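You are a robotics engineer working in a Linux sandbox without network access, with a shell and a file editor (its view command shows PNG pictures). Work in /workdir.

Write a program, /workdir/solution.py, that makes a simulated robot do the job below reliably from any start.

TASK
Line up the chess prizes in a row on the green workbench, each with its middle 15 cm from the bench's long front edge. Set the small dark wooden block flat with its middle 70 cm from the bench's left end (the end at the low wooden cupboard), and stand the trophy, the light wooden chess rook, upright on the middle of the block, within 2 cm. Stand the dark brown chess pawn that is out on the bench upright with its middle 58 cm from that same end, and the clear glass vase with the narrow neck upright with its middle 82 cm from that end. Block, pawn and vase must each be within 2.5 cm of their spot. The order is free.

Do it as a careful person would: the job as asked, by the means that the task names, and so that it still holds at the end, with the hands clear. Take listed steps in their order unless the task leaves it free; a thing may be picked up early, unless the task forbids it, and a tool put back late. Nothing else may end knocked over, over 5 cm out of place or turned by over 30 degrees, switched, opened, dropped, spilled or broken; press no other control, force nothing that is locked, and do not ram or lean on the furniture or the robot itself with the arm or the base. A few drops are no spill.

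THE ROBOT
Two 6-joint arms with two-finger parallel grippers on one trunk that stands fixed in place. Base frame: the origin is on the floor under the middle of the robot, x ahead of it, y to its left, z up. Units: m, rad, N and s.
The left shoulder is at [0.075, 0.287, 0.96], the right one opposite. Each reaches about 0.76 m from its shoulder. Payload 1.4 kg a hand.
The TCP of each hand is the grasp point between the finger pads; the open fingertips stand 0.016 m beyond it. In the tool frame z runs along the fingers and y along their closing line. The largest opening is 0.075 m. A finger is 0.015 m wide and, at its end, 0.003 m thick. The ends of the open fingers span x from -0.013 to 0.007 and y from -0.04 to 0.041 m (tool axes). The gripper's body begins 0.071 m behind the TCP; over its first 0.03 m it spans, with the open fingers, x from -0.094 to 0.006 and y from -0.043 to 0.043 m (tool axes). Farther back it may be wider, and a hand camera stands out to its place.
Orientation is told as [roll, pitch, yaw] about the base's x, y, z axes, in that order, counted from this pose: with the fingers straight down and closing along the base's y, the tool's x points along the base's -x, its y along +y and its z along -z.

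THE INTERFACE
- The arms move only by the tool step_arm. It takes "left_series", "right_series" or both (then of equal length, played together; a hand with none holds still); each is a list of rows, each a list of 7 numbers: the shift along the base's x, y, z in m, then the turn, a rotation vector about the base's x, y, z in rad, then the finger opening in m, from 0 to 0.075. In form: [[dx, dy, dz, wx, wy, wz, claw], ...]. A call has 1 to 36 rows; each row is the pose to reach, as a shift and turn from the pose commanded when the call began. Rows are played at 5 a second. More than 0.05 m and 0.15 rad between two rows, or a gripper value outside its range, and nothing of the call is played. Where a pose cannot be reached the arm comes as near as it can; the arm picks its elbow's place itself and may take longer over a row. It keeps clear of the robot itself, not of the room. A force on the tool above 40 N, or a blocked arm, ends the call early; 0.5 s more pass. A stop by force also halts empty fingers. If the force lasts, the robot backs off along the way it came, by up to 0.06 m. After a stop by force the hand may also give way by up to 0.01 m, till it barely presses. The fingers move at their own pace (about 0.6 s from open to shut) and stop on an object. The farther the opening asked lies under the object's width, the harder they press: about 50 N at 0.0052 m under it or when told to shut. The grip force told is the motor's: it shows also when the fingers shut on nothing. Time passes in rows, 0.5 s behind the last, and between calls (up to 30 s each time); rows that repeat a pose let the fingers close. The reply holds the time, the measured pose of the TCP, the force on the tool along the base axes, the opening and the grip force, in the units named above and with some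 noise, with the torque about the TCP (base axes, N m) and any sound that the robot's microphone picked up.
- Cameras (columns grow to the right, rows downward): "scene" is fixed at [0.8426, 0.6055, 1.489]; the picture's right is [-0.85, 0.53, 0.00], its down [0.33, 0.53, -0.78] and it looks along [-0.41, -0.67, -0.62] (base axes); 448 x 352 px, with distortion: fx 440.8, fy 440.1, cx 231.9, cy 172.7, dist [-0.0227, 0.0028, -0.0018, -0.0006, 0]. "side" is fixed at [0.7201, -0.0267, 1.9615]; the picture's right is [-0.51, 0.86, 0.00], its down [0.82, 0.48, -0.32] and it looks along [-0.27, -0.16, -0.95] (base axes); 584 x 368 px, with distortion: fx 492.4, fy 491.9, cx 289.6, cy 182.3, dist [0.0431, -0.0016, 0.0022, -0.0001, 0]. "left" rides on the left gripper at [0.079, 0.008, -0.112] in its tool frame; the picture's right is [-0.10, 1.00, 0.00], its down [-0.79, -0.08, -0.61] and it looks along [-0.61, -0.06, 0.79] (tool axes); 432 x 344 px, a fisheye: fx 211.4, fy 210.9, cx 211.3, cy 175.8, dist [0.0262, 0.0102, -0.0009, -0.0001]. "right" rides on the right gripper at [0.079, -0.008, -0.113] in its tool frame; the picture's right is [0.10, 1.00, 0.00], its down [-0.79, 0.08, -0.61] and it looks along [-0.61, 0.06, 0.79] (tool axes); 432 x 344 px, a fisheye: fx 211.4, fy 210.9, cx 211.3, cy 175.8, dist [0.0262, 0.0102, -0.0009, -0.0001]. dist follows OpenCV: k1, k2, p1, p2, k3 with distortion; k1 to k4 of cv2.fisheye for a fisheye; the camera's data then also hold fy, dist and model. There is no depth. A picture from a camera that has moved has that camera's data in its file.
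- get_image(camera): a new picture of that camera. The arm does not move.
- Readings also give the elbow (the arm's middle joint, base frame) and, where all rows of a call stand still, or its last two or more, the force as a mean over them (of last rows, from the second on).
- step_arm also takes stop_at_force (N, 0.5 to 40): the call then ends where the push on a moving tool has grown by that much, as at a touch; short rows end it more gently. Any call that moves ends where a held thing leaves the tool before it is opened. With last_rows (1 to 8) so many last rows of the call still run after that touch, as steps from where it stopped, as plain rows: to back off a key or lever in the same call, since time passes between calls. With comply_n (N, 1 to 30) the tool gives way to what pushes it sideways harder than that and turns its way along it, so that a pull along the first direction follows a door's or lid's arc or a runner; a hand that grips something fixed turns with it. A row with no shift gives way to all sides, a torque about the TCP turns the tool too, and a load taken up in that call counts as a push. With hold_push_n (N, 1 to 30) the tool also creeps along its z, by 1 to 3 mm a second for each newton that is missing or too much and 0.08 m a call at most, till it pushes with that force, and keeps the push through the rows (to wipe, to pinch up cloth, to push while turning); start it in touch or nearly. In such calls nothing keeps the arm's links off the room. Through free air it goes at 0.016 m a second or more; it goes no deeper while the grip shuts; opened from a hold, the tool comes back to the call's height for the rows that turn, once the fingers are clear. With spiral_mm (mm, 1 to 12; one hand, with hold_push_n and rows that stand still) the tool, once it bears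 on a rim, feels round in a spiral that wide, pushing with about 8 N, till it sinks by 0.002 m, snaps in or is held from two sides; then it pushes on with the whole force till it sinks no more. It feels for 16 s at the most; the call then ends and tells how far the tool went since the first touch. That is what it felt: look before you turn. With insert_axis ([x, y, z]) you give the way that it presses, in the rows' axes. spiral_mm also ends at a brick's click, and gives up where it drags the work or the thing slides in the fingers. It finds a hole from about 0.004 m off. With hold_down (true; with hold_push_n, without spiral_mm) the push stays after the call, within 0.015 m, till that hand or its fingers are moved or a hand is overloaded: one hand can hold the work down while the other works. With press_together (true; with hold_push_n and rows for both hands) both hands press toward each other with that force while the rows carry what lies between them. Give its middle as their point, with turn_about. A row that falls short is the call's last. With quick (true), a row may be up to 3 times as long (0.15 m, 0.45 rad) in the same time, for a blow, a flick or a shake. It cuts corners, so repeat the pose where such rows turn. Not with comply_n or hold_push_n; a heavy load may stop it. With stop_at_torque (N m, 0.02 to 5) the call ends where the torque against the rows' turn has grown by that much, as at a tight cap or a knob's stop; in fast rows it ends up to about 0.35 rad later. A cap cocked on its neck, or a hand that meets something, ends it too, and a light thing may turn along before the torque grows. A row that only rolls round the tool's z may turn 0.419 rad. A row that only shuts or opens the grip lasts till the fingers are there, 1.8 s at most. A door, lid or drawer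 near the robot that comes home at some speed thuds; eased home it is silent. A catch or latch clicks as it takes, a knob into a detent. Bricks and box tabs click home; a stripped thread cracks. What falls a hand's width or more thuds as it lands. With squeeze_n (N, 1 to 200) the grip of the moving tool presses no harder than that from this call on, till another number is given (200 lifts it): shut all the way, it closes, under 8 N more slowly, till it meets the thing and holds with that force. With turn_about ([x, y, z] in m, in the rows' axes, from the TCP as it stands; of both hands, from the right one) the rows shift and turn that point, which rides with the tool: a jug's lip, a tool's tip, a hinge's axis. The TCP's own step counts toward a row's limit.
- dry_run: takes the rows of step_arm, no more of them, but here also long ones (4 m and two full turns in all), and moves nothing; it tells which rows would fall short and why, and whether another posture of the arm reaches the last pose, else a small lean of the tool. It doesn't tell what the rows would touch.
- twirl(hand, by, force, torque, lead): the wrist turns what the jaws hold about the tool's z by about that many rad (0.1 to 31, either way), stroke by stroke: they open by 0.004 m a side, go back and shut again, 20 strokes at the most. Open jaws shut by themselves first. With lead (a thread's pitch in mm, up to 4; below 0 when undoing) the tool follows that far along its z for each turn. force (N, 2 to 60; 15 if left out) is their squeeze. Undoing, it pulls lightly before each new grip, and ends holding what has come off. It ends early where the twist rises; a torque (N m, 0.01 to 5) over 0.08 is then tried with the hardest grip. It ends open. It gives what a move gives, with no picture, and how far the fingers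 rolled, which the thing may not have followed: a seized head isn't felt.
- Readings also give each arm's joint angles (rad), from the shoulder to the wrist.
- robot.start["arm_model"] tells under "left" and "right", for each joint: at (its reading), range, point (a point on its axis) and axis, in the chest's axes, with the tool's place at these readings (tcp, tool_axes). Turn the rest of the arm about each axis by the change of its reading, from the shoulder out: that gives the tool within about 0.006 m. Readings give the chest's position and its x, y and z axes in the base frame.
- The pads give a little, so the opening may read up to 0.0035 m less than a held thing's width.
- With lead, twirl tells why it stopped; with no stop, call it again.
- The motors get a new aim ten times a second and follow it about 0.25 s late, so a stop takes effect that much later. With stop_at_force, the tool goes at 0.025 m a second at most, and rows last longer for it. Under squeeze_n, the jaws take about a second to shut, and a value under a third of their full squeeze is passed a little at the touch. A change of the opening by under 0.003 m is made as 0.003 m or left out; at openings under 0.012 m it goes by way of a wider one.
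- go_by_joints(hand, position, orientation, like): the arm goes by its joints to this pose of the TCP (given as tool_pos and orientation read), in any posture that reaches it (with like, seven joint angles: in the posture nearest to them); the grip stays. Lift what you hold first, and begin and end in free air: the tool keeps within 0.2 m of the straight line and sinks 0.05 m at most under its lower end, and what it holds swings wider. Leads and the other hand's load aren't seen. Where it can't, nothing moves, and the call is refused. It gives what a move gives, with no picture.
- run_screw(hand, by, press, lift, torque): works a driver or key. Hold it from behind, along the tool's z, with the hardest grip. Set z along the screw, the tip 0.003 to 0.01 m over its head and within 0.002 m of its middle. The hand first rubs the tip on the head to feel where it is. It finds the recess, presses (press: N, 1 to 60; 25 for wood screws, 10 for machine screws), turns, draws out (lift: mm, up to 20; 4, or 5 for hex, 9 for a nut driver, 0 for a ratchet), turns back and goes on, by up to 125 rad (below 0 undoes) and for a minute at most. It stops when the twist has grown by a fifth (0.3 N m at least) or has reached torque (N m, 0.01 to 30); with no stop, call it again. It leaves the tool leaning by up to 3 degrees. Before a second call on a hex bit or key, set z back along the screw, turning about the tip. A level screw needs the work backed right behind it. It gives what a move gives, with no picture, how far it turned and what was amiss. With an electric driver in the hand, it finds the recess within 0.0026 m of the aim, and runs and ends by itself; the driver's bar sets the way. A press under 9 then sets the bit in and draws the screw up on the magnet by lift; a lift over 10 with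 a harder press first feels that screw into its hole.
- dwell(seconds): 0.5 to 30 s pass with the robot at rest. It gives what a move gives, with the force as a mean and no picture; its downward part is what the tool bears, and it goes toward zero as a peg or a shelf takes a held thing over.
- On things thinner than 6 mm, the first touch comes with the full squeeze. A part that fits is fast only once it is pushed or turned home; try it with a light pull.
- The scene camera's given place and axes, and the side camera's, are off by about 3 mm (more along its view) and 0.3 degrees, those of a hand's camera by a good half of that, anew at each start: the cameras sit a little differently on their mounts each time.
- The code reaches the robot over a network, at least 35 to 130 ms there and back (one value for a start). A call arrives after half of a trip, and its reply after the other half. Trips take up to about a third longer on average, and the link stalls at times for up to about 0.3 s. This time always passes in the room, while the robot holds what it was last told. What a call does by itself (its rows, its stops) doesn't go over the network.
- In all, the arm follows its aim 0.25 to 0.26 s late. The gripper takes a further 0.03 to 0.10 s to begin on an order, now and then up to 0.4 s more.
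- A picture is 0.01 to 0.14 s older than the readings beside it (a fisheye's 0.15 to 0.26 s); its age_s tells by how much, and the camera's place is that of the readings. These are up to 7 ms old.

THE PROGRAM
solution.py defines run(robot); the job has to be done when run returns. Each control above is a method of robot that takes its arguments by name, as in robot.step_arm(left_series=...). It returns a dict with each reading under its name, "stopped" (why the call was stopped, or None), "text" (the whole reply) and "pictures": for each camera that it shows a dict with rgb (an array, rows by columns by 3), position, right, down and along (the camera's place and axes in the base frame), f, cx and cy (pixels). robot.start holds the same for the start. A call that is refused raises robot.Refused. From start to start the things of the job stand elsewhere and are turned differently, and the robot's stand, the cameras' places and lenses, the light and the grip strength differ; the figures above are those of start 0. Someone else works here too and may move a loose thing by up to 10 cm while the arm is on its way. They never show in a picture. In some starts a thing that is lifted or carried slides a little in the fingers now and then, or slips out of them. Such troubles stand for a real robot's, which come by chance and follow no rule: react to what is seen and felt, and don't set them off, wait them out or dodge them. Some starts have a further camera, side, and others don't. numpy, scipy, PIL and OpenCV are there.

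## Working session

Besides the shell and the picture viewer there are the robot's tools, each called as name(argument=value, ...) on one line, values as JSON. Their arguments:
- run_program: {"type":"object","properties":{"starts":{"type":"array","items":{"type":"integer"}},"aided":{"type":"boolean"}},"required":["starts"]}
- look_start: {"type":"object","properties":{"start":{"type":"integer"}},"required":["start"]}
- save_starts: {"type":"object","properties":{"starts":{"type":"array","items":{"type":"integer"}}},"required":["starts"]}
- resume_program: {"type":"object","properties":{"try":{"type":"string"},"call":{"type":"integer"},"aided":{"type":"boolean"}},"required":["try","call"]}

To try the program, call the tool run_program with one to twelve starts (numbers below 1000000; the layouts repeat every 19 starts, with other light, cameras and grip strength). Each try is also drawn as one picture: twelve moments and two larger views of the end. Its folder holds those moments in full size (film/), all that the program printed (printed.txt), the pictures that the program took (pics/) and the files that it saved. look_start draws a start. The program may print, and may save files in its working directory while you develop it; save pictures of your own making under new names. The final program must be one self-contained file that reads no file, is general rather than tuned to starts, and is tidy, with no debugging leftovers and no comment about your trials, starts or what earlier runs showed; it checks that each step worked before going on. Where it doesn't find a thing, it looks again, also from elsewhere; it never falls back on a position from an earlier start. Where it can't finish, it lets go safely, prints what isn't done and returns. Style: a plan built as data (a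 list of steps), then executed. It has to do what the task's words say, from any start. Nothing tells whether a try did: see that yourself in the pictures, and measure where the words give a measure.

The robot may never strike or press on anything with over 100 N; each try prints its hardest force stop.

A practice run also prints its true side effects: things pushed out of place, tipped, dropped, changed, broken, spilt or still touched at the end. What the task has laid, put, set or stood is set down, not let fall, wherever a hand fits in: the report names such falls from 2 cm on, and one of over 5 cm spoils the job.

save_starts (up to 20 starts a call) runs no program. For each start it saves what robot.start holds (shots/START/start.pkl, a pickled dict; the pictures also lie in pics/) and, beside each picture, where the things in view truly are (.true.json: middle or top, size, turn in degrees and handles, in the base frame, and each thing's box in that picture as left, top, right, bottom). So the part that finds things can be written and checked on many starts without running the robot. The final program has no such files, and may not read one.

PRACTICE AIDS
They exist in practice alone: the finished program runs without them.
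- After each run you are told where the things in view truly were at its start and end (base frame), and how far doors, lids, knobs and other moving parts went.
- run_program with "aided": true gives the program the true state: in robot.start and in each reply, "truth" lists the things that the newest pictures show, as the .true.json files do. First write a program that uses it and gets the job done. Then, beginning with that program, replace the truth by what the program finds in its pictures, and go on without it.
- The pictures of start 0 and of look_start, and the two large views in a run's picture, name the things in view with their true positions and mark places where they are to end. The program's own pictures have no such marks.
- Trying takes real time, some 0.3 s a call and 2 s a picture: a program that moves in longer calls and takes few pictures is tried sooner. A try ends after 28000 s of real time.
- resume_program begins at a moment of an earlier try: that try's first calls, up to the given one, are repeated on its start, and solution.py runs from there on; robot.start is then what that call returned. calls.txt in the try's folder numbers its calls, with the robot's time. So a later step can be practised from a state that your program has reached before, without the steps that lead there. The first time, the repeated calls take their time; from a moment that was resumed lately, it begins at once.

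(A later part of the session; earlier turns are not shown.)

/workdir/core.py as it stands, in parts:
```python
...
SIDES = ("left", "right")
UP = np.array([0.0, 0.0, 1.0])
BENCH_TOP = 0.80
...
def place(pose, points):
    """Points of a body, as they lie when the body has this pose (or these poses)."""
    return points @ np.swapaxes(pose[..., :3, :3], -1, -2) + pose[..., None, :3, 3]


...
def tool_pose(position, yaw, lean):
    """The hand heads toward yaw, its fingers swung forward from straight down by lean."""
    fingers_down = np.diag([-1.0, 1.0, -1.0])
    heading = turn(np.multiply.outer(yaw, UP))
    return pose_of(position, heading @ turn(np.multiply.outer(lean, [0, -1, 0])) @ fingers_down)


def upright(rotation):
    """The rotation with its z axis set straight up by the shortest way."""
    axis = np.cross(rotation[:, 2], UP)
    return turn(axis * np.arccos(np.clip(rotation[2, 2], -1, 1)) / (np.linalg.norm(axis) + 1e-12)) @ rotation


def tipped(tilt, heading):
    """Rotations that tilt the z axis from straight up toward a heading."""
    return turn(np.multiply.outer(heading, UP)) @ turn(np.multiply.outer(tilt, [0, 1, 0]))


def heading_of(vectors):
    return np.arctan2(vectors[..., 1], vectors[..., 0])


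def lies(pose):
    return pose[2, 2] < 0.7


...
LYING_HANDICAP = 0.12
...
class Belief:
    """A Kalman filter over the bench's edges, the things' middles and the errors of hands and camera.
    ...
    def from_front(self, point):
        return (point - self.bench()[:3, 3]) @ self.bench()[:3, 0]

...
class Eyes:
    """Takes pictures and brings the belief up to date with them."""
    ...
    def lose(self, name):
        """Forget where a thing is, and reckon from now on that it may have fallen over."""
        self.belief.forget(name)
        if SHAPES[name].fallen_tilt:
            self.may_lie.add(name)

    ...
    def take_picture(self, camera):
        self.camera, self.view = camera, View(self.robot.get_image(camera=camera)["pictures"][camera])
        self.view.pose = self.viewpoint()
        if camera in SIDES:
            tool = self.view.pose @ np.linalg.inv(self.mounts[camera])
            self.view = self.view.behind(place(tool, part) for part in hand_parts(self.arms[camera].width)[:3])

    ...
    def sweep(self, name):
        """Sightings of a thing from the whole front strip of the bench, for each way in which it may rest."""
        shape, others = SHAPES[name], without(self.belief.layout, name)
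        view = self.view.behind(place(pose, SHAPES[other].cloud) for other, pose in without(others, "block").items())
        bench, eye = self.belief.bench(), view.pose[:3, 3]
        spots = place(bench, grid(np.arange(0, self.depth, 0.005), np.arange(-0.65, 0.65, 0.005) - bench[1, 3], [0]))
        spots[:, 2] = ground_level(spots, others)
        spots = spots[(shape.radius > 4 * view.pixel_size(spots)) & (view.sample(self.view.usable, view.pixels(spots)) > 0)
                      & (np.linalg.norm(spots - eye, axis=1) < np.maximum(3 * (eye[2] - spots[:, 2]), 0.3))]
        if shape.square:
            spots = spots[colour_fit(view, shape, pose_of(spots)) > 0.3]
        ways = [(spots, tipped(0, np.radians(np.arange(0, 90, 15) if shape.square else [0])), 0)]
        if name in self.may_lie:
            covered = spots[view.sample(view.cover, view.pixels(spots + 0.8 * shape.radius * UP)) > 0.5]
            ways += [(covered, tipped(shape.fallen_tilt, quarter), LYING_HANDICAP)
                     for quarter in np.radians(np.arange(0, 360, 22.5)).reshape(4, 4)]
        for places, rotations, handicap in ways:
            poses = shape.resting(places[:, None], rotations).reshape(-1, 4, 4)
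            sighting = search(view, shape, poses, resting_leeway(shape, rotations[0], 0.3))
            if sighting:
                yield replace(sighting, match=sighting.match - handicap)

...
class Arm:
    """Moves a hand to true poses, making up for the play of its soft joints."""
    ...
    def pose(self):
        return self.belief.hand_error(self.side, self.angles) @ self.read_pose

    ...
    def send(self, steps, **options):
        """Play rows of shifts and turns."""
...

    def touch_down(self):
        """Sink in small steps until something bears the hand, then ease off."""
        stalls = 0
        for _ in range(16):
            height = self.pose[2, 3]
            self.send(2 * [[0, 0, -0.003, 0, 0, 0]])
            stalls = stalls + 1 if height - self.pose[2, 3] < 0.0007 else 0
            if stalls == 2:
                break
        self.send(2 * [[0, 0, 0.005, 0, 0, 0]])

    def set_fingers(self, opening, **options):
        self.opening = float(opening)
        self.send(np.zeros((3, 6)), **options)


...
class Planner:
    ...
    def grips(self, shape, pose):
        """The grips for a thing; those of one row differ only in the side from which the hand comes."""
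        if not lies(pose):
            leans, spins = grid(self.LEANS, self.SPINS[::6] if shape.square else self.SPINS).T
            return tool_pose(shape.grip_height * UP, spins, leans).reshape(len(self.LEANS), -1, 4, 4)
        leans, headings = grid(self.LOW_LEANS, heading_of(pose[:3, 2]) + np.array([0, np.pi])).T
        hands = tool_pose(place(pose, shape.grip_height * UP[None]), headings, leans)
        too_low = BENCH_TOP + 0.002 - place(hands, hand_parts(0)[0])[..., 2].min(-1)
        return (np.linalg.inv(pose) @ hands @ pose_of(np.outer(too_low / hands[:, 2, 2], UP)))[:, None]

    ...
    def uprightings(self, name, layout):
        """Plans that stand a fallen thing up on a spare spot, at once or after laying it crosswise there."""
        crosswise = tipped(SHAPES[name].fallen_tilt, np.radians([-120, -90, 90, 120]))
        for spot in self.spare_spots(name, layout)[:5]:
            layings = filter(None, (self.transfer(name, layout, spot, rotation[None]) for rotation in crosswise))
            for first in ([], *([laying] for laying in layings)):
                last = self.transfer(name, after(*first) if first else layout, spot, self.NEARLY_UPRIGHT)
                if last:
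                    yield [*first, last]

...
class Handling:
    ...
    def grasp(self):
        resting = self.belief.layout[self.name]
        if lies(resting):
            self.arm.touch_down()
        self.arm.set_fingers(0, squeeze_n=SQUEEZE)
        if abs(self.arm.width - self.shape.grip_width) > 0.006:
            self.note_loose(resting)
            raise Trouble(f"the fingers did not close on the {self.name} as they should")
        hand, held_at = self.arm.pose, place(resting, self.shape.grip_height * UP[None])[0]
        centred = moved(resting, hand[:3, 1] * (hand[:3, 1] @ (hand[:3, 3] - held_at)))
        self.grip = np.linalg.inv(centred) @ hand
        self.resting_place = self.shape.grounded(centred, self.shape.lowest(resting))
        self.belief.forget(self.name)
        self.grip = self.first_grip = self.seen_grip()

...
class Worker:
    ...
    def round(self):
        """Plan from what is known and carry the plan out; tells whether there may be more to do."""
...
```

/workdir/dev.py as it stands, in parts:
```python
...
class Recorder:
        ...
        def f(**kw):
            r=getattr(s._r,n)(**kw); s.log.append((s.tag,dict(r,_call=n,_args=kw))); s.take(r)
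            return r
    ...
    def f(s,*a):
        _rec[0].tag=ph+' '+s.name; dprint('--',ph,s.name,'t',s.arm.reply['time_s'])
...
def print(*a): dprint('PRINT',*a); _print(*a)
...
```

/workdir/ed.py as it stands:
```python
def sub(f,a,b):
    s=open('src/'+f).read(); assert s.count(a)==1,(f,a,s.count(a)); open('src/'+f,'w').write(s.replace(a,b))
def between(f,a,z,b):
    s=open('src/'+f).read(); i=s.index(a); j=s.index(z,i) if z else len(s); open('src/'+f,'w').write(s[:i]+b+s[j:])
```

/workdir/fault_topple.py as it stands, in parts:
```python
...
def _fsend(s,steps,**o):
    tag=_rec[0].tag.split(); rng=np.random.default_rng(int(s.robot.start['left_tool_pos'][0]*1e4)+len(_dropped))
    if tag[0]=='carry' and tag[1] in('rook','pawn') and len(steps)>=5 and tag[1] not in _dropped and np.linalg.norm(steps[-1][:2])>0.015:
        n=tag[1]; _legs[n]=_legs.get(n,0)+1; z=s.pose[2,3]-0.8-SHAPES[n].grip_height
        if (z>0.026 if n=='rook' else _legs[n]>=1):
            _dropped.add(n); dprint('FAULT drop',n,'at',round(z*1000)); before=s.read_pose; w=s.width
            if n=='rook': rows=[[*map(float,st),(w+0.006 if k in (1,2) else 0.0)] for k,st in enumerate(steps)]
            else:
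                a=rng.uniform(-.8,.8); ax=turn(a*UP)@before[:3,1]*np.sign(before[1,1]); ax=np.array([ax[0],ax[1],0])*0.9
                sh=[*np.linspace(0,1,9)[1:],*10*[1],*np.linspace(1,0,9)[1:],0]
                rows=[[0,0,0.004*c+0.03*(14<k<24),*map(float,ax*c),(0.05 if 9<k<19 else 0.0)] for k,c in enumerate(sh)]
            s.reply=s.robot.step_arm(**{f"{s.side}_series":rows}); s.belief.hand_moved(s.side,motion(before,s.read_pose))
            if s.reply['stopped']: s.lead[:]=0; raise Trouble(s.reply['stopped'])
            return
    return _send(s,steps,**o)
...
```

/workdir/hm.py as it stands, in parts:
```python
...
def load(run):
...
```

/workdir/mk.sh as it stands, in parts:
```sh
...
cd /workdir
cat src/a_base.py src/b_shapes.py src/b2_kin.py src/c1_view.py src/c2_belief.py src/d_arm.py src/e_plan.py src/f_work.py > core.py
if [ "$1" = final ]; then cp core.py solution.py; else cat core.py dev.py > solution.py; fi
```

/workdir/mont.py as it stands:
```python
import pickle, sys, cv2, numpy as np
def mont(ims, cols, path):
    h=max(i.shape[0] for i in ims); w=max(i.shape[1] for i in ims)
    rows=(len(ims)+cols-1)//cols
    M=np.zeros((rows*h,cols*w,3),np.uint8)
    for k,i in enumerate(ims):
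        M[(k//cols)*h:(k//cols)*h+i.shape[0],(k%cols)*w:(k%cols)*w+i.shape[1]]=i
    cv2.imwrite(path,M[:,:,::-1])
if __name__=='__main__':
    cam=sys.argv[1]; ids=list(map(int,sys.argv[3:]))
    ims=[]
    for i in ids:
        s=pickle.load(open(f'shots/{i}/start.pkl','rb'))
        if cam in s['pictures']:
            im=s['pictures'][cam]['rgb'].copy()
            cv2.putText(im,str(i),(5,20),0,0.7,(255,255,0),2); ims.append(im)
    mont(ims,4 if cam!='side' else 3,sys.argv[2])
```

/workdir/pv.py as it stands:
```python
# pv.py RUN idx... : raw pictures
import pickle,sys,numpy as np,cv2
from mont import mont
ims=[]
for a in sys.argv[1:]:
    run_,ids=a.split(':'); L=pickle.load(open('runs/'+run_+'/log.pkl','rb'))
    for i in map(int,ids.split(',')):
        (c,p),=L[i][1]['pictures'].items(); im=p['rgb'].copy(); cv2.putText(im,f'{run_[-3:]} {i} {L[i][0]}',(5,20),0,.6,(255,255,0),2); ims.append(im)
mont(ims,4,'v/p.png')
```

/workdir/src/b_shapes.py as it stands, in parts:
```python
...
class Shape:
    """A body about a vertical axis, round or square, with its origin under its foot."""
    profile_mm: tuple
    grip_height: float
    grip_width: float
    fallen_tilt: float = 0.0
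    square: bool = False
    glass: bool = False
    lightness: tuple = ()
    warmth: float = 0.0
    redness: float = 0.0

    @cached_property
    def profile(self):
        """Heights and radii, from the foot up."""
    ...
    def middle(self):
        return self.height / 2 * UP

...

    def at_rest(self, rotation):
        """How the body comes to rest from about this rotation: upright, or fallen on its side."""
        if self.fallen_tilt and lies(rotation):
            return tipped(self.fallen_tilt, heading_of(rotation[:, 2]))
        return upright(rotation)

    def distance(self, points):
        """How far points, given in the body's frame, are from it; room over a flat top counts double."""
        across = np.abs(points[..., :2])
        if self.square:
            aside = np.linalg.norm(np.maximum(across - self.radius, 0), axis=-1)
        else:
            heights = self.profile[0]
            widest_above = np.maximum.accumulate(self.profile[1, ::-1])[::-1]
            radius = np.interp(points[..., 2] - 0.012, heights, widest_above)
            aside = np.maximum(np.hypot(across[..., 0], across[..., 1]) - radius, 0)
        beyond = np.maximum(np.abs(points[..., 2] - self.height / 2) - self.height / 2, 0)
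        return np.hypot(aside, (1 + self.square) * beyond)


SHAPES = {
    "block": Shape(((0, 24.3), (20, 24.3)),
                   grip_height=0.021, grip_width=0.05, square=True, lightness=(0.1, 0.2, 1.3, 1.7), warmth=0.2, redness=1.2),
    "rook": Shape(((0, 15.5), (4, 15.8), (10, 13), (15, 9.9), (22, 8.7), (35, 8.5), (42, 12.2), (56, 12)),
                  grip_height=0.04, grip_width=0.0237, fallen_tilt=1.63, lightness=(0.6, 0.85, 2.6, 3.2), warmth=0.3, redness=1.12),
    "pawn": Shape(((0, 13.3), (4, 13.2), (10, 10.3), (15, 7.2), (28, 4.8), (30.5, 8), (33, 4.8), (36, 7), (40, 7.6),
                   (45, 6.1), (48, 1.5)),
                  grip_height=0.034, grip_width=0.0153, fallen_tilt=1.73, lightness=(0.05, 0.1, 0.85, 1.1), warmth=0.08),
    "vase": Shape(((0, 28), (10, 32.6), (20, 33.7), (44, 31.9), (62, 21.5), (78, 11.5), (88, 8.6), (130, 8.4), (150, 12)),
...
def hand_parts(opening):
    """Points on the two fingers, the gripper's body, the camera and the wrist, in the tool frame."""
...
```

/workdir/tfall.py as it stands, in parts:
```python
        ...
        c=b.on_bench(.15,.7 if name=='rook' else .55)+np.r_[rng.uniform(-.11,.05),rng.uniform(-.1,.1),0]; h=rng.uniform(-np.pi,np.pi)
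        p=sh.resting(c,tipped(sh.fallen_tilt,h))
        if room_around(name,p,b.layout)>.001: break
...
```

run_program(starts=[54,55,59,60,61,62], aided=true)

```text
start 54: the program ran to its end; ended at 377 s after 257 calls; force stops 0; side effects: rook tipped; picture: runs/016_start54/film.png
truly, at the start (base frame, m): walnut plinth middle [0.471, -0.256, 0.81], turned 77.0 degrees; workbench front strip top [0.475, -0.2, 0.8], turned -90.0 degrees; chess rook middle [0.498, -0.123, 0.828], turned 77.0 degrees; walnut plinth top top [0.471, -0.256, 0.819], turned 65.0 degrees; chess pawn middle [0.506, 0.334, 0.824], turned -98.0 degrees; bud vase middle [0.579, -0.255, 0.875], turned 177.0 degrees
truly, at the end (base frame, m): walnut plinth middle [0.5, 0.003, 0.81], turned 119.0 degrees; workbench front strip top [0.475, -0.2, 0.8], turned -90.0 degrees; chess rook middle [0.507, -0.03, 0.826], turned 47.0 degrees; walnut plinth top top [0.5, 0.003, 0.819], turned 107.0 degrees; chess pawn middle [0.502, 0.122, 0.824], turned -113.0 degrees; bud vase middle [0.502, -0.119, 0.875], turned -168.0 degrees
truly, parts that move: right turn button turns from 0 (shut) to 90 (open) degrees: -0 at the start, -0 to -0 on the way, -0 at the end; blue motor shaft turns from 0 (shut) to 360 (open) degrees: 0 at the start, 0 to 0 on the way, 0 at the end; left turn button turns from 0 (shut) to 90 (open) degrees: 0 at the start, 0 to 0 on the way, 0 at the end; left outlet switch turns from -12 (shut) to 12 (open) degrees: -12 at the start, -12 to -12 on the way, -12 at the end
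Looking and planning anew: the rook slipped out
Looking and planning anew: the rook is not where it was
Looking and planning anew: the rook is not to be seen between the fingers
Not found: the rook
Not done: the rook is not in its place

start 55: the program ran to its end; ended at 251 s after 211 calls; force stops 0; side effects: none; picture: runs/016_start55/film.png
truly, at the start (base frame, m): walnut plinth middle [0.546, -0.178, 0.81], turned -133.0 degrees; workbench front strip top [0.475, -0.2, 0.8], turned -90.0 degrees; chess rook middle [0.439, -0.017, 0.828], turned -166.0 degrees; walnut plinth top top [0.546, -0.178, 0.819], turned -145.0 degrees; chess pawn middle [0.367, 0.213, 0.824], turned 91.0 degrees; bud vase middle [0.435, -0.331, 0.875], turned -84.0 degrees; big cardboard offcut middle [0.695, 0.119, 0.802], turned -88.0 degrees
truly, at the end (base frame, m): walnut plinth middle [0.502, 0.0, 0.81], turned -75.0 degrees; workbench front strip top [0.475, -0.2, 0.8], turned -90.0 degrees; chess rook middle [0.504, 0.002, 0.848], turned -148.0 degrees; walnut plinth top top [0.502, 0.0, 0.819], turned -87.0 degrees; chess pawn middle [0.501, 0.118, 0.824], turned 76.0 degrees; bud vase middle [0.506, -0.121, 0.875], turned -69.0 degrees
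truly, parts that move: blue motor shaft turns from 0 (shut) to 360 (open) degrees: 0 at the start, 0 to 0 on the way, 0 at the end; right turn button turns from 0 (shut) to 90 (open) degrees: -0 at the start, -0 to -0 on the way, -0 at the end; left turn button turns from 0 (shut) to 90 (open) degrees: 0 at the start, 0 to 0 on the way, 0 at the end
Looking and planning anew: the rook slipped out
Done: block, rook, pawn and vase stand in their places.

start 59: the program ran to its end; ended at 280 s after 231 calls; force stops 0; side effects: none; picture: runs/016_start59/film.png
truly, at the start (base frame, m): walnut plinth middle [0.376, -0.201, 0.81], turned 9.0 degrees; workbench front strip top [0.425, -0.15, 0.8], turned -90.0 degrees; chess rook middle [0.385, -0.008, 0.828], turned 10.0 degrees; walnut plinth top top [0.376, -0.201, 0.819], turned -3.0 degrees; chess pawn middle [0.468, 0.259, 0.824], turned -60.0 degrees; bud vase middle [0.509, -0.225, 0.875], turned 129.0 degrees; big cardboard offcut middle [0.645, 0.169, 0.802], turned -88.0 degrees
truly, at the end (base frame, m): walnut plinth middle [0.451, 0.051, 0.81], turned 60.0 degrees; workbench front strip top [0.425, -0.15, 0.8], turned -90.0 degrees; chess rook middle [0.452, 0.052, 0.848], turned 137.0 degrees; walnut plinth top top [0.451, 0.051, 0.819], turned 48.0 degrees; chess pawn middle [0.451, 0.168, 0.824], turned -75.0 degrees; bud vase middle [0.455, -0.069, 0.875], turned 144.0 degrees; super glue tube middle [0.649, -0.448, 0.805], turned 118.0 degrees; big cardboard offcut middle [0.645, 0.169, 0.802], turned -88.0 degrees
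truly, parts that move: blue motor shaft turns from 0 (shut) to 360 (open) degrees: 0 at the start, 0 to 0 on the way, 0 at the end; right turn button turns from 0 (shut) to 90 (open) degrees: -0 at the start, -0 to -0 on the way, -0 at the end; left turn button turns from 0 (shut) to 90 (open) degrees: 0 at the start, 0 to 0 on the way, 0 at the end
Looking and planning anew: the rook slipped out
Done: block, rook, pawn and vase stand in their places.

start 60: the program ran to its end; ended at 246 s after 211 calls; force stops 0; side effects: none; picture: runs/016_start60/film.png
truly, at the start (base frame, m): walnut plinth middle [0.428, -0.248, 0.81], turned 129.0 degrees; workbench front strip top [0.475, -0.2, 0.8], turned -90.0 degrees; chess rook middle [0.383, -0.041, 0.828], turned -71.0 degrees; walnut plinth top top [0.428, -0.248, 0.819], turned 117.0 degrees; chess pawn middle [0.439, 0.152, 0.824], turned 81.0 degrees; bud vase middle [0.565, -0.243, 0.875], turned -120.0 degrees
truly, at the end (base frame, m): walnut plinth middle [0.501, -0.006, 0.81], turned 135.0 degrees; workbench front strip top [0.475, -0.2, 0.8], turned -90.0 degrees; chess rook middle [0.501, -0.004, 0.848], turned 18.0 degrees; walnut plinth top top [0.501, -0.006, 0.819], turned 123.0 degrees; chess pawn middle [0.504, 0.116, 0.824], turned 81.0 degrees; bud vase middle [0.505, -0.121, 0.875], turned -105.0 degrees
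truly, parts that move: blue motor shaft turns from 0 (shut) to 360 (open) degrees: 0 at the start, 0 to 0 on the way, 0 at the end; left turn button turns from 0 (shut) to 90 (open) degrees: 0 at the start, 0 to 0 on the way, 0 at the end
Looking and planning anew: the rook slipped out
Done: block, rook, pawn and vase stand in their places.

start 61: the program ran to its end; ended at 613 s after 467 calls; force stops 0; side effects: none; picture: runs/016_start61/film.png
truly, at the start (base frame, m): walnut plinth middle [0.519, -0.052, 0.81], turned 18.0 degrees; workbench front strip top [0.525, -0.15, 0.8], turned -90.0 degrees; chess rook middle [0.443, -0.05, 0.828], turned 33.0 degrees; walnut plinth top top [0.519, -0.052, 0.819], turned 6.0 degrees; chess pawn middle [0.55, 0.298, 0.824], turned 134.0 degrees; bud vase middle [0.497, -0.319, 0.875], turned 123.0 degrees
truly, at the end (base frame, m): walnut plinth middle [0.55, 0.046, 0.81], turned 59.0 degrees; workbench front strip top [0.525, -0.15, 0.8], turned -90.0 degrees; chess rook middle [0.551, 0.046, 0.848], turned 29.0 degrees; walnut plinth top top [0.55, 0.046, 0.819], turned 47.0 degrees; chess pawn middle [0.549, 0.167, 0.824], turned 121.0 degrees; bud vase middle [0.553, -0.074, 0.875], turned 154.0 degrees
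truly, parts that move: right turn button turns from 0 (shut) to 90 (open) degrees: -0 at the start, -0 to -0 on the way, -0 at the end; blue motor shaft turns from 0 (shut) to 360 (open) degrees: 0 at the start, 0 to 0 on the way, 0 at the end; left turn button turns from 0 (shut) to 90 (open) degrees: 0 at the start, 0 to 0 on the way, 0 at the end; left outlet switch turns from -12 (shut) to 12 (open) degrees: -12 at the start, -12 to -12 on the way, -12 at the end
Looking and planning anew: the rook is not where it was
Looking and planning anew: the rook slipped out
Looking and planning anew: the left hand does not get to its place
Done: block, rook, pawn and vase stand in their places.

start 62: the program ran to its end; ended at 423 s after 344 calls; force stops 0; side effects: none; picture: runs/016_start62/film.png
truly, at the start (base frame, m): walnut plinth middle [0.469, -0.23, 0.81], turned -13.0 degrees; workbench front strip top [0.525, -0.15, 0.8], turned -90.0 degrees; chess rook middle [0.481, -0.032, 0.828], turned -165.0 degrees; walnut plinth top top [0.469, -0.23, 0.819], turned -25.0 degrees; chess pawn middle [0.508, 0.383, 0.824], turned -68.0 degrees; bud vase middle [0.524, -0.137, 0.875], turned -39.0 degrees
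truly, at the end (base frame, m): walnut plinth middle [0.551, 0.044, 0.81], turned 16.0 degrees; workbench front strip top [0.525, -0.15, 0.8], turned -90.0 degrees; chess rook middle [0.556, 0.041, 0.848], turned 115.0 degrees; walnut plinth top top [0.551, 0.044, 0.819], turned 4.0 degrees; chess pawn middle [0.555, 0.164, 0.824], turned -98.0 degrees; bud vase middle [0.554, -0.072, 0.875], turned -24.0 degrees
truly, parts that move: left turn button turns from 0 (shut) to 90 (open) degrees: 0 at the start, 0 to 0 on the way, 0 at the end; right turn button turns from 0 (shut) to 90 (open) degrees: -0 at the start, -0 to -0 on the way, -0 at the end; left outlet switch turns from -12 (shut) to 12 (open) degrees: -12 at the start, -12 to -12 on the way, -12 at the end; blue motor shaft turns from 0 (shut) to 360 (open) degrees: 0 at the start, 0 to 0 on the way, 0 at the end
Looking and planning anew: the rook slipped out
Done: block, rook, pawn and vase stand in their places.
```

```bash
cd /workdir; for k in 54 55 59 60 61 62; do echo == $k; grep -E '^(PLAN|PRINT|FAULT)' runs/016_start$k/dbg.txt | cut -c1-150| tail -n +2 | head -14; done; echo; sed -n '/FAULT drop pawn/,$p' runs/016_start55/dbg.txt | sed 's/ | bench.*//' | cut -c1-190 | head -4; grep -B16 -A3 'does not get' runs/016_start61/dbg.txt | sed 's/ | bench.*//' | cut -c1-190
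```

```text
== 54
FAULT drop rook at 32
PRINT Looking and planning anew: the rook slipped out
PLAN rook r L35 y30>30 c11.6 | pawn l L20 y0>-15 c0.8 | vase r L30 y-0>15 c1.4
PRINT Looking and planning anew: the rook is not where it was
PLAN rook l L45 y-75>-30 c9.5 | pawn l L20 y0>-15 c0.8 | vase r L30 y0>30 c1.4
PRINT Looking and planning anew: the rook is not to be seen between the fingers
PLAN pawn l L20 y0>-15 c0.8 | vase r L30 y-0>15 c1.4
FAULT drop pawn at 10
PLAN 
PRINT Not found: the rook
PRINT Not done: the rook is not in its place
== 55
FAULT drop rook at 31
PRINT Looking and planning anew: the rook slipped out
PLAN rook r L30 y23>30 c2.3 | pawn l L15 y-15>-30 c0.5 | vase r L25 y-0>15 c1.1
FAULT drop pawn at 10
PRINT Done: block, rook, pawn and vase stand in their places.
== 59
FAULT drop rook at 33
PRINT Looking and planning anew: the rook slipped out
PLAN rook r L30 y28>45 c5.4 | pawn l L10 y-0>-15 c0.3 | vase r L20 y15>30 c0.7
FAULT drop pawn at 13
PRINT Done: block, rook, pawn and vase stand in their places.
== 60
FAULT drop rook at 29
PRINT Looking and planning anew: the rook slipped out
PLAN rook r L30 y33>30 c2.0 | pawn l L20 y-15>-15 c0.4 | vase r L30 y-0>15 c1.1
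FAULT drop pawn at 13
PRINT Done: block, rook, pawn and vase stand in their places.
== 61
PRINT Looking and planning anew: the rook is not where it was
PLAN rook l L25 y-45>-30 c1.0 | block r L45 y19>45 c2.2 | rook l L40 y-30>-30 c2.6 | pawn l L25 y0>-15 c1.1 | vase r L40 y-0>30 c1.9
FAULT drop rook at 28
PRINT Looking and planning anew: the rook slipped out
PLAN block l L35 y-45>-45 c4.9 | rook l L25>25 y23>-120 c6.1 | rook l L30>-50 y60>90 c7.5
PRINT Looking and planning anew: the left hand does not get to its place
PLAN rook l L30>30 y21>90 c4.7 | rook l L-35>58 y90>15 c4.6
PLAN block l L35 y-45>-30 c1.4 | rook l L40 y0>-30 c3.0 | pawn l L30 y0>-15 c1.1 | vase r L40 y-0>30 c1.9
FAULT drop pawn at 8
PRINT Done: block, rook, pawn and vase stand in their places.
== 62
FAULT drop pawn at 12
FAULT drop rook at 30
PRINT Looking and planning anew: the rook slipped out
PLAN rook r L45>45 y68>90 c11.0 | rook l L-35>58 y90>-30 c4.2
PLAN rook l L40 y-30>-30 c2.5
PRINT Done: block, rook, pawn and vase stand in their places.

FAULT drop pawn at 10
144 held pH:0.69 pH:0.65 pH:0.62 b:0.94 w 15.3 change (array([ 0., -0., -0.]), array([-0., -0.,  0.])) z 11 true dz 10 dxy [ -2. -10.] tilt 2
146 held pH:0.69 pH:0.65 pH:0.62 b:0.94 w 15.1 change (array([ 1., -0., -0.]), array([-0., -0.,  0.])) z 12 true dz 12 dxy [ -2. -10.] tilt 2
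148 held pH:0.69 pH:0.65 pH:0.62 b:0.95 w 15.1 change (array([ 0., -0., -0.]), array([-0., -0.,  0.])) z 12 true dz 12 dxy [ -2. -10.] tilt 2
161 held bH:0.93 w 49.4 change (array([ 0., -1.,  1.]), array([ 1.,  1., -0.])) z 14 true dz 13 dxy [0. 5.] tilt 1
163 held bH:0.90 w 49.4 change (array([ 0., -1.,  1.]), array([ 1.,  1., -0.])) z 15 true dz 13 dxy [1. 4.] tilt 1
-- set_down block t 231.9
-- withdraw block t 238.8
172 look left b:0.98 | b[1 6 0]
174 look left b:1.00 r:1.00 | b[1 5 0] r[1 5 0]L24(t93)
176 look scene p:0.96 r:1.00 b:0.74 v:0.82 | b[1 5 0] p[0 5 0] r[1 5 0]L24(t93) v[ 0 10  0]
-- approach rook t 247.9
178 look left b:1.00 r:1.00 | b[1 6 0] r[1 5 0]L24(t93)
180 look left b:0.93 r:1.00 | b[2 6 0] r[1 6 0]L25(t93)
182 look left b:0.74 r:1.00 | b[2 6 0] r[1 6 0]L25(t93)
184 look left b:0.46 b*:0.60 r:0.99 | r[1 6 0]L24(t93)
186 look left b:0.49 r:0.98 | b[2 6 0] r[1 6 0]L25(t93)
-- withdraw rook t 267.1
194 look left b:0.74 b*:0.65 r:0.98 | r[1 5 0]L25(t93)
196 look left b:0.86 r:1.00 r*:0.67 r*:0.99 r*:0.22 r*:0.56 r*:0.39 | b[2 6 0] r[2 6 0]L21(t93)
PRINT Looking and planning anew: the left hand does not get to its place
PLAN rook l L30>30 y21>90 c4.7 | rook l L-35>58 y90>15 c4.6
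198 look scene p:0.97 r:1.00 b:0.81 v:0.78 | b[2 6 0] p[0 5 0] r[2 6 0]L21(t93) v[-1 10  0]
-- approach rook t 290.3
```

```bash
cd /workdir; cat > calls.py <<'E'
import sys,pickle
exec(open('core.py').read()); np.set_printoptions(precision=1,suppress=True,linewidth=200)
L=pickle.load(open('runs/'+sys.argv[1]+'/log.pkl','rb'))
for i in range(int(sys.argv[2]),int(sys.argv[3])):
    tag,r=L[i]
    if r['_call']!='step_arm': continue
    k=[k for k in r['_args'] if k.endswith('series')][0]; s=k[:-7]; rows=np.array(r['_args'][k])
    print(i,tag,len(rows),rows[-1,:3]*1000,np.degrees(rows[-1,3:6]),'pos',np.array(r[s+'_tool_pos'])*1000,'F',r[s+'_contact_force'],'w',r[s+'_gripper_width'],'open',(rows[:,6]*1000).round().astype(int) if np.ptp(rows[:,6]) else '',r['stopped'])
E
python calls.py 016_start55 141 146; python calls.py 016_start61 183 196; python pv.py 016_start61:184,186,194,196 016_start54:93,95,99,101
```

```text
141 carry pawn 27 [0. 0. 0.] [0. 0. 0.] pos [380.7 204.1 851.7] F [-8.0, 1.6, -1.0] w 0.0151 open [ 0  0  0  0  0  0  0  0  0  0 50 50 50 50 50 50 50 50 50  0  0  0  0  0  0  0  0] None
142 carry pawn 11 [ 19.2 -19.7  -2.1] [ -5.4 -42.2  -3.6] pos [386.6 188.2 853.6] F [3.4, -1.6, 0.3] w 0.0151 open  None
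143 carry pawn 4 [13.3 -3.6 -4.1] [-0.9 -5.2 -0.5] pos [399.4 184.  849.1] F [4.3, -1.7, -0.8] w 0.0153 open  None
145 carry pawn 6 [ 33.4 -26.2  -3.4] [ 0.   0.9 -4. ] pos [432.9 159.5 850.5] F [-2.2, 1.2, -0.5] w 0.0151 open  None
183 approach rook 3 [  8.2   4.7 -26.3] [-0.2  0.4 -0.5] pos [540.   94.5 829.9] F [-3.7, 0.6, 2.6] w 0.048 open  None
185 approach rook 3 [  9.6   3.  -21.6] [-0.4 -0.  -0.3] pos [542.6  97.5 816.1] F [-0.8, -1.5, 5.3] w 0.0478 open  None
187 approach rook 3 [ 8.3 -1.2  3.1] [-0.8 -2.2  0.9] pos [543.   97.5 816. ] F [0.6, -2.2, 5.9] w 0.0478 open  None
188 approach rook 3 [ 6.7 -1.5 -0.4] [-0.4 -1.7  0.7] pos [543.   97.2 815.8] F [-1.7, -1.4, 7.3] w 0.0478 open  None
189 approach rook 3 [ 7.6 -1.6 -0.4] [-0.3 -1.7  0.7] pos [565.4  93.6 818.6] F [-7.7, 3.8, 1.5] w 0.048 open  None
190 approach rook 4 [-16.3   0.7  -0.9] [ 1.2  3.4 -1.1] pos [566.   91.5 816.4] F [-3.2, 2.4, 1.8] w 0.048 open  None
191 approach rook 4 [-15.7   3.2   3. ] [ 1.3  3.3 -1. ] pos [561.7  93.2 816. ] F [-1.0, 1.6, 0.8] w 0.0478 open  None
192 withdraw rook 3 [0. 0. 0.] [0. 0. 0.] pos [561.4  93.4 816.2] F [2.4, -0.8, 1.4] w 0.0478 open  None
193 withdraw rook 4 [-14.2  -3.   24.4] [0.4 0.2 0.6] pos [525.4  99.  821.2] F [1.5, -0.3, -0.5] w 0.048 open  None
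195 withdraw rook 9 [-10.2 -22.1  83.3] [-2.6 -5.4 -0.1] pos [512.7  75.8 903.3] F [-0.7, 1.1, -1.8] w 0.048 open  NoneTraceback (most recent call last):
  File "/workdir/pv.py", line 8, in <module>
    (c,p),=L[i][1]['pictures'].items(); im=p['rgb'].copy(); cv2.putText(im,f'{run_[-3:]} {i} {L[i][0]}',(5,20),0,.6,(255,255,0),2); ims.append(im)
    ^^^^^^
ValueError: not enough values to unpack (expected 1, got 0)
```

```bash
cd /workdir; python - <<'E'
import pickle
L=pickle.load(open('runs/016_start55/log.pkl','rb')); print(L[141][1]['text'][:900]); print(L[140][1].get('time_s'),L[139][1].get('time_s'))
import glob,collections,re
C=collections.Counter()
for d in glob.glob('runs/01[2-6]_start*/log.pkl'):
    for tag,r in pickle.load(open(d,'rb'))[1:]:
        if r['_call']=='step_arm':
            for l in r['text'].split('\n'):
                if not re.match(r'(left|right|time|chest)[_ ]',l): C[re.sub(r'[-\d.]+','N',l)[:230]]+=1
for k,v in C.most_common(25): print(v,k)
E
```

```text
time_s: 166.0
left_tool_pos: [0.3807, 0.2041, 0.8517]
left_orientation: [-0.145, 0.401, -0.296]
left_contact_force: [-8.0, 1.6, -1.0]
left_moment: [-0.1, -0.47, 0.0]
left_gripper_width: 0.0151
left_grip_force: 22.7
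left_joint angles: [0.237, 0.902, 0.0, 1.189, 1.459, 1.45, -0.054]
left_elbow: [0.2809, 0.246, 1.124]
left hand out of reach, approached as far as the arm can: row 8 (row 8: joint 4 at its end (1 is at the shoulder); short by 0.001 m and 0.07 rad)
right_tool_pos: [0.2751, -0.4144, 1.0313]
right_orientation: [0.042, -0.324, -0.489]
right_contact_force: [-0.8, 1.3, -1.4]
right_moment: [-0.05, 0.0, -0.06]
right_gripper_width: 0.0631
right_grip_force: 0.0
right_joint angles: [-0.518, -0.218, 0.0, 1.81, 1.227, 1.52, -0.028]
right_elbow: [0.0282, -0.2811, 1.2181]
left joints allow a turn about the tool's z of: [1.92, -2.094]
chest position: [-0.0, 0.0001, 0.9601]
chest axes: [[1.0, 
None 163.6
1 stopped in row N (right hand): the held thing left the tool; the commanded pose is now the measured one
```

```bash
cd /workdir; export OMP_NUM_THREADS=1; python - <<'E'
from ed import *
sub('b_shapes.py','    fallen_tilt: float = 0.0\n','    fallen_tilts: tuple = ()\n')
sub('b_shapes.py','fallen_tilt=1.63','fallen_tilts=(1.63, 1.12)')
sub('b_shapes.py','fallen_tilt=1.73','fallen_tilts=(1.73,)')
between('b_shapes.py','    def at_rest','    def distance','''    def at_rest(self, rotation):
        """How the body comes to rest from about this rotation: upright, or fallen."""
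        if not (self.fallen_tilts and lies(rotation)):
            return upright(rotation)
        tilt = min(self.fallen_tilts, key=lambda tilt: abs(np.cos(tilt) - rotation[2, 2]))
        return tipped(tilt, heading_of(rotation[:, 2]))

''')
sub('b_shapes.py','''with its origin under its foot."""''','''with its origin under its foot.

    Fallen, it lies flat at the first of its tilts, or leans on the block's edge at the second.
    """''')
sub('c2_belief.py','if SHAPES[name].fallen_tilt:','if SHAPES[name].fallen_tilts:')
sub('c2_belief.py','''            ways += [(covered, tipped(shape.fallen_tilt, quarter), LYING_HANDICAP)
''','''            ways += [(covered, tipped(tilt, quarter), LYING_HANDICAP) for tilt in shape.fallen_tilts
''')
sub('e_plan.py','SHAPES[name].fallen_tilt,','SHAPES[name].fallen_tilts[0],')
between('e_plan.py','        hands = tool_pose(place(pose','        return (np.linalg.inv(pose)','''        held_at = place(pose, shape.grip_height * UP[None])[0]
        hands = tool_pose(held_at, headings, leans)
        too_low = max(BENCH_TOP + 0.006, held_at[2] - 0.006) - place(hands, hand_parts(0)[0])[..., 2].min(-1)
''')
sub('d_arm.py','''    def touch_down(self):
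        """Sink in small steps until something bears the hand, then ease off."""
        stalls = 0
        for _ in range(16):
            height = self.pose[2, 3]
            self.send(2 * [[0, 0, -0.003, 0, 0, 0]])
            stalls = stalls + 1 if height - self.pose[2, 3] < 0.0007 else 0
            if stalls == 2:
                break
        self.send(2 * [[0, 0, 0.005, 0, 0, 0]])
''','''    def touch_down(self, deepest=0.04):
        """Sink in small steps until something bears the hand, then ease off."""
        stalls, floor = 0, self.pose[2, 3] - deepest
        for _ in range(16):
            height = self.pose[2, 3]
            self.send(2 * [[0, 0, -0.003, 0, 0, 0]])
            stalls = stalls + 1 if height - self.pose[2, 3] < 0.0007 else 0
            if stalls == 2 or self.pose[2, 3] < floor:
                break
        self.send(2 * [[0, 0, 0.005, 0, 0, 0]])
''')
sub('f_work.py','''            self.arm.touch_down()
        self.arm.set_fingers(0''','''            self.arm.touch_down(deepest=0.006)
        self.arm.set_fingers(0''')
s=open('fault_topple.py').read(); i=s.index("                a=rng.uniform"); j=s.index("            s.reply=s.robot")
s=s[:i]+'''                a=rng.uniform(-3.1,3.1); d=np.array([np.cos(a),np.sin(a),0]); d=d if s.belief.from_front(before[:3,3]+.04*d)>.04 else -d
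                pts=5*[(0,0,.05)]+[(0,.02,.05),(0,.035,.05),(-.02,.035,.05),(-.035,.035,0)]+4*[(-.035,.035,0)]+2*[(-.035,.004,0)]+[(x,.004,0) for x in np.linspace(-.025,.022,6)]+2*[(.022,.012,0)]
                rows=[[*map(float,x*d+h*UP),0,0,0,o] for x,h,o in pts]
'''+s[j:]
open('fault_topple.py','w').write(s)
s=open('tfall.py').read().replace('sh.fallen_tilt,','sh.fallen_tilts[0],'); open('tfall.py','w').write(s)
E
./mk.sh; cat > sw.py <<'E'
# sweep on recorded pictures: sw.py RUN name from to
import sys,pickle,types,time
exec(open('core.py').read())
TN={'rook':'chess rook','pawn':'chess pawn'}; name=sys.argv[2]
L=pickle.load(open('runs/'+sys.argv[1]+'/log.pkl','rb')); st=L[0][1]; b=Belief(st); rb=types.SimpleNamespace(start=st); arms={s:Arm(rb,s,b) for s in SIDES}; E=Eyes(rb,b,arms); th={}; E.may_lie={name}
for n,(tag,r) in enumerate(L[:int(sys.argv[4])]):
    for t in r.get('truth') or []: th[t['name']]=t
    if 'left_tool_pos' in r:
        for a in arms.values(): a.reply=r
    if '_pose' not in r or '_grip' in r or n<int(sys.argv[3]): continue
    (c,p),=r['pictures'].items(); b.state,b.spread,b.rotations,es=r['_belief']; rb.get_image=lambda camera:r; E.take_picture(c); t=th[TN[name]]
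    print(n,tag,c,t['tilt'],' '.join('%.2f(e%d t%d h%d)'%(s.match,1000*np.linalg.norm(place(s.pose,SHAPES[name].middle[None])[0]-t['centre']),np.degrees(np.arccos(s.pose[2,2])),np.degrees(heading_of(s.pose[:3,2]))) for s in sorted(E.sweep(name),key=lambda s:-s.match)[:3]))
E
python sw.py 015_start58 rook 86 122 & python sw.py 016_start54 rook 90 125 > v/o.txt; wait; cat v/o.txt
```

```text
89 withdraw rook left 63 0.81(e0 t62 h75) 0.62(e1 t63 h-170) 0.61(e0 t63 h-171)
91 withdraw rook left 63 0.78(e3 t62 h73) 0.78(e4 t62 h74) 0.60(e2 t63 h-161)
93 survey scene 63 0.80(e3 t4 h7) 0.76(e6 t64 h75) 0.74(e6 t64 h75)
94 survey scene 63 0.82(e4 t4 h8) 0.74(e6 t64 h74) 0.74(e6 t64 h75)
96 approach rook right 63 0.75(e3 t64 h72) 0.43(e26 t65 h-142) 0.38(e75 t97 h28)
98 approach rook right 63 0.69(e3 t65 h72) 0.53(e67 t56 h-143) 0.52(e20 t97 h61)
100 approach rook right 63 0.61(e3 t64 h72) 0.39(e58 t68 h-122) 0.39(e52 t56 h-145)
103 withdraw rook right 63 0.67(e3 t64 h72) 0.40(e70 t64 h-123) 0.38(e73 t96 h29)
105 withdraw rook right 63 0.70(e2 t65 h72) 0.47(e28 t66 h-118) 0.42(e16 t66 h-122)
107 survey scene 63 0.79(e4 t4 h7) 0.75(e7 t64 h75) 0.72(e7 t64 h74)
109 survey left 63 0.84(e9 t62 h72) 0.82(e10 t62 h73) 0.63(e17 t92 h-131)
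111 survey left 63 0.79(e4 t63 h73) 0.69(e46 t56 h127) 0.67(e6 t63 h-179)
113 survey left 63 0.70(e4 t62 h75) 0.70(e3 t63 h75) 0.51(e58 t98 h-7)
115 survey left 63 0.23(e267 t62 h172) 0.20(e278 t60 h108)
118 survey right 63 0.45(e26 t59 h-171) 0.44(e28 t60 h-171) 0.43(e29 t2 h153)
120 survey right 63 0.78(e2 t64 h73) 0.58(e41 t93 h-104) 0.57(e53 t68 h-118)
99 withdraw rook right 62 0.80(e5 t60 h127) 0.58(e11 t67 h-110) 0.58(e11 t67 h-111)
101 withdraw rook right 62 0.71(e7 t61 h124) 0.60(e13 t64 h-106) 0.55(e13 t64 h-106)
103 survey scene 62 0.62(e14 t3 h74) 0.61(e5 t64 h126) 0.45(e17 t94 h-56)
104 survey scene 62 0.65(e27 t3 h76) 0.62(e8 t64 h126) 0.53(e13 t90 h129)
106 approach rook left 62 0.70(e1 t64 h84) 0.68(e6 t62 h123) 0.55(e47 t106 h-45)
108 approach rook left 62 0.69(e3 t68 h83) 0.67(e4 t63 h123) 0.39(e14 t94 h72)
110 approach rook left 62 0.66(e59 t100 h-77) 0.62(e5 t62 h122) 0.62(e4 t62 h123)
113 withdraw rook left 62 0.68(e4 t66 h81) 0.67(e6 t62 h123) 0.37(e20 t94 h126)
115 withdraw rook left 62 0.76(e2 t59 h79) 0.73(e3 t62 h124) 0.51(e59 t104 h-44)
117 survey scene 62 0.67(e16 t3 h75) 0.64(e5 t64 h126) 0.49(e4 t94 h-57)
119 survey left 62 0.83(e10 t62 h124) 0.48(e21 t92 h130) 0.36(e62 t92 h-82)
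121 survey left 62 0.70(e9 t64 h127) 0.57(e84 t4 h-138) 0.50(e69 t92 h-77)
123 survey left 62 0.52(e3 t61 h109) 0.49(e20 t64 h-92) 0.47(e30 t93 h90)
```

```bash
cd /workdir; cat core.py dev.py fault_topple.py > solution.py; python -m py_compile solution.py; rm -rf runs/00[1-9]_*
```

```text
(no output)
```

run_program(starts=[54,58,63,64,65,66], aided=true)

```text
start 54: the program ran to its end; ended at 753 s after 504 calls; force stops 0; side effects: rook tipped; rook on the floor; picture: runs/017_start54/film.png
truly, at the start (base frame, m): walnut plinth middle [0.471, -0.256, 0.81], turned 77.0 degrees; workbench front strip top [0.475, -0.2, 0.8], turned -90.0 degrees; chess rook middle [0.498, -0.123, 0.828], turned 77.0 degrees; walnut plinth top top [0.471, -0.256, 0.819], turned 65.0 degrees; chess pawn middle [0.506, 0.334, 0.824], turned -98.0 degrees; bud vase middle [0.579, -0.255, 0.875], turned 177.0 degrees
truly, at the end (base frame, m): walnut plinth middle [0.504, 0.004, 0.81], turned 119.0 degrees; workbench front strip top [0.475, -0.2, 0.8], turned -90.0 degrees; chess rook middle [0.34, 0.079, 0.014], turned -119.0 degrees; walnut plinth top top [0.504, 0.004, 0.819], turned 107.0 degrees; chess pawn middle [0.499, 0.121, 0.824], turned 179.0 degrees; bud vase middle [0.504, -0.121, 0.875], turned -169.0 degrees
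truly, parts that move: right turn button turns from 0 (shut) to 90 (open) degrees: -0 at the start, -0 to -0 on the way, -0 at the end; blue motor shaft turns from 0 (shut) to 360 (open) degrees: 0 at the start, 0 to 0 on the way, 0 at the end; left turn button turns from 0 (shut) to 90 (open) degrees: 0 at the start, 0 to 0 on the way, 0 at the end; left outlet switch turns from -12 (shut) to 12 (open) degrees: -12 at the start, -12 to -12 on the way, -12 at the end
Looking and planning anew: the rook slipped out
Looking and planning anew: the rook is not to be seen between the fingers
Looking and planning anew: the pawn slipped out
Looking and planning anew: the fingers did not close on the pawn as they should
Not found: the rook
Not done: the rook is not in its place

start 58: the program ran to its end; ended at 303 s after 243 calls; force stops 0; side effects: none; picture: runs/017_start58/film.png
truly, at the start (base frame, m): walnut plinth middle [0.474, -0.184, 0.81], turned 129.0 degrees; workbench front strip top [0.475, -0.15, 0.8], turned -90.0 degrees; chess rook middle [0.39, -0.037, 0.828], turned -155.0 degrees; walnut plinth top top [0.474, -0.184, 0.819], turned 117.0 degrees; chess pawn middle [0.431, 0.179, 0.824], turned -106.0 degrees; bud vase middle [0.563, -0.297, 0.875], turned 61.0 degrees
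truly, at the end (base frame, m): walnut plinth middle [0.499, 0.048, 0.81], turned 166.0 degrees; workbench front strip top [0.475, -0.15, 0.8], turned -90.0 degrees; chess rook middle [0.5, 0.049, 0.848], turned 179.0 degrees; walnut plinth top top [0.499, 0.048, 0.819], turned 154.0 degrees; chess pawn middle [0.5, 0.169, 0.824], turned -108.0 degrees; bud vase middle [0.505, -0.069, 0.875], turned 91.0 degrees
truly, parts that move: blue motor shaft turns from 0 (shut) to 360 (open) degrees: 0 at the start, 0 to 0 on the way, 0 at the end; right turn button turns from 0 (shut) to 90 (open) degrees: -0 at the start, -0 to -0 on the way, -0 at the end; left turn button turns from 0 (shut) to 90 (open) degrees: 0 at the start, 0 to 0 on the way, 0 at the end
Looking and planning anew: the rook slipped out
Looking and planning anew: the pawn slipped out
Done: block, rook, pawn and vase stand in their places.

start 63: the program ran to its end; ended at 318 s after 257 calls; force stops 0; side effects: none; picture: runs/017_start63/film.png
truly, at the start (base frame, m): walnut plinth middle [0.449, -0.26, 0.81], turned 147.0 degrees; workbench front strip top [0.475, -0.15, 0.8], turned -90.0 degrees; chess rook middle [0.364, 0.042, 0.828], turned -75.0 degrees; walnut plinth top top [0.449, -0.26, 0.819], turned 135.0 degrees; chess pawn middle [0.438, 0.206, 0.824], turned 60.0 degrees; bud vase middle [0.545, -0.271, 0.875], turned -67.0 degrees
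truly, at the end (base frame, m): walnut plinth middle [0.506, 0.047, 0.81], turned -135.0 degrees; workbench front strip top [0.475, -0.15, 0.8], turned -90.0 degrees; chess rook middle [0.509, 0.045, 0.848], turned -30.0 degrees; walnut plinth top top [0.506, 0.047, 0.819], turned -147.0 degrees; chess pawn middle [0.504, 0.168, 0.824], turned 54.0 degrees; bud vase middle [0.504, -0.069, 0.875], turned -37.0 degrees
truly, parts that move: blue motor shaft turns from 0 (shut) to 360 (open) degrees: 0 at the start, 0 to 0 on the way, 0 at the end; right turn button turns from 0 (shut) to 90 (open) degrees: -0 at the start, -0 to -0 on the way, -0 at the end; left turn button turns from 0 (shut) to 90 (open) degrees: 0 at the start, 0 to 0 on the way, 0 at the end
Looking and planning anew: the rook slipped out
Looking and planning anew: the pawn slipped out
Done: block, rook, pawn and vase stand in their places.

start 64: the program ran to its end; ended at 447 s after 342 calls; force stops 0; side effects: none; picture: runs/017_start64/film.png
truly, at the start (base frame, m): walnut plinth middle [0.537, -0.264, 0.81], turned 164.0 degrees; workbench front strip top [0.575, -0.2, 0.8], turned -90.0 degrees; chess rook middle [0.599, -0.095, 0.828], turned -127.0 degrees; walnut plinth top top [0.537, -0.264, 0.819], turned 152.0 degrees; chess pawn middle [0.466, 0.294, 0.824], turned 65.0 degrees; bud vase middle [0.662, -0.295, 0.875], turned -83.0 degrees
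truly, at the end (base frame, m): walnut plinth middle [0.601, 0.0, 0.81], turned 178.0 degrees; workbench front strip top [0.575, -0.2, 0.8], turned -90.0 degrees; chess rook middle [0.604, 0.0, 0.848], turned -61.0 degrees; walnut plinth top top [0.601, 0.0, 0.819], turned 166.0 degrees; chess pawn middle [0.605, 0.116, 0.824], turned 53.0 degrees; bud vase middle [0.602, -0.12, 0.875], turned -63.0 degrees
truly, parts that move: right turn button turns from 0 (shut) to 90 (open) degrees: -0 at the start, -0 to -0 on the way, -0 at the end; blue motor shaft turns from 0 (shut) to 360 (open) degrees: 0 at the start, 0 to 0 on the way, 0 at the end; left turn button turns from 0 (shut) to 90 (open) degrees: 0 at the start, 0 to 0 on the way, 0 at the end
Looking and planning anew: the rook slipped out
Looking and planning anew: the right hand does not get to its place
Looking and planning anew: the pawn slipped out
Done: block, rook, pawn and vase stand in their places.

start 65: the program ran to its end; ended at 401 s after 294 calls; force stops 0; side effects: none; picture: runs/017_start65/film.png
truly, at the start (base frame, m): walnut plinth middle [0.496, -0.172, 0.81], turned -53.0 degrees; workbench front strip top [0.475, -0.2, 0.8], turned -90.0 degrees; chess rook middle [0.417, 0.031, 0.828], turned -38.0 degrees; walnut plinth top top [0.496, -0.172, 0.819], turned -65.0 degrees; chess pawn middle [0.378, 0.274, 0.824], turned -25.0 degrees; bud vase middle [0.551, -0.311, 0.875], turned -22.0 degrees; big cardboard offcut middle [0.695, 0.119, 0.802], turned -88.0 degrees
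truly, at the end (base frame, m): walnut plinth middle [0.5, 0.001, 0.81], turned -75.0 degrees; workbench front strip top [0.475, -0.2, 0.8], turned -90.0 degrees; chess rook middle [0.502, 0.002, 0.848], turned -1.0 degrees; walnut plinth top top [0.5, 0.001, 0.819], turned -87.0 degrees; chess pawn middle [0.503, 0.12, 0.824], turned -176.0 degrees; bud vase middle [0.504, -0.116, 0.875], turned -6.0 degrees
truly, parts that move: right turn button turns from 0 (shut) to 90 (open) degrees: -0 at the start, -0 to -0 on the way, -0 at the end; left turn button turns from 0 (shut) to 90 (open) degrees: 0 at the start, 0 to 0 on the way, 0 at the end
Looking and planning anew: the rook slipped out
Looking and planning anew: the pawn slipped out
Done: block, rook, pawn and vase stand in their places.

start 66: the program ran to its end; ended at 549 s after 376 calls; force stops 1, the hardest at 40 N; side effects: none; picture: runs/017_start66/film.png
truly, at the start (base frame, m): walnut plinth middle [0.42, -0.248, 0.81], turned 128.0 degrees; workbench front strip top [0.425, -0.2, 0.8], turned -90.0 degrees; chess rook middle [0.458, -0.117, 0.828], turned -104.0 degrees; walnut plinth top top [0.42, -0.248, 0.819], turned 116.0 degrees; chess pawn middle [0.394, 0.265, 0.824], turned 164.0 degrees; bud vase middle [0.484, -0.394, 0.875], turned 108.0 degrees; big cardboard offcut middle [0.645, 0.119, 0.802], turned -88.0 degrees; black cross connector middle [0.678, -0.362, 0.81], turned -74.0 degrees
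truly, at the end (base frame, m): walnut plinth middle [0.45, -0.001, 0.81], turned 120.0 degrees; workbench front strip top [0.425, -0.2, 0.8], turned -90.0 degrees; chess rook middle [0.448, -0.001, 0.848], turned 13.0 degrees; walnut plinth top top [0.45, -0.001, 0.819], turned 108.0 degrees; chess pawn middle [0.451, 0.118, 0.824], turned 176.0 degrees; bud vase middle [0.454, -0.119, 0.875], turned 153.0 degrees; super glue tube middle [0.649, -0.498, 0.805], turned 118.0 degrees; motor lead middle [0.628, 0.572, 0.811]
truly, parts that move: right turn button turns from 0 (shut) to 90 (open) degrees: -0 at the start, -0 to -0 on the way, -0 at the end; blue motor shaft turns from 0 (shut) to 360 (open) degrees: 0 at the start, 0 to 0 on the way, 0 at the end; left turn button turns from 0 (shut) to 90 (open) degrees: 0 at the start, 0 to 0 on the way, 0 at the end
Looking and planning anew: the rook slipped out
Looking and planning anew: the pawn slipped out
Looking and planning anew: the left arm stopped in row 4 (left hand): the force on the tool passed its limit at 40 N (the readings are from after the stop); the commanded pose is now the measured one
Looking and planning anew: the pawn is not where it was
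Done: block, rook, pawn and vase stand in their places.
```

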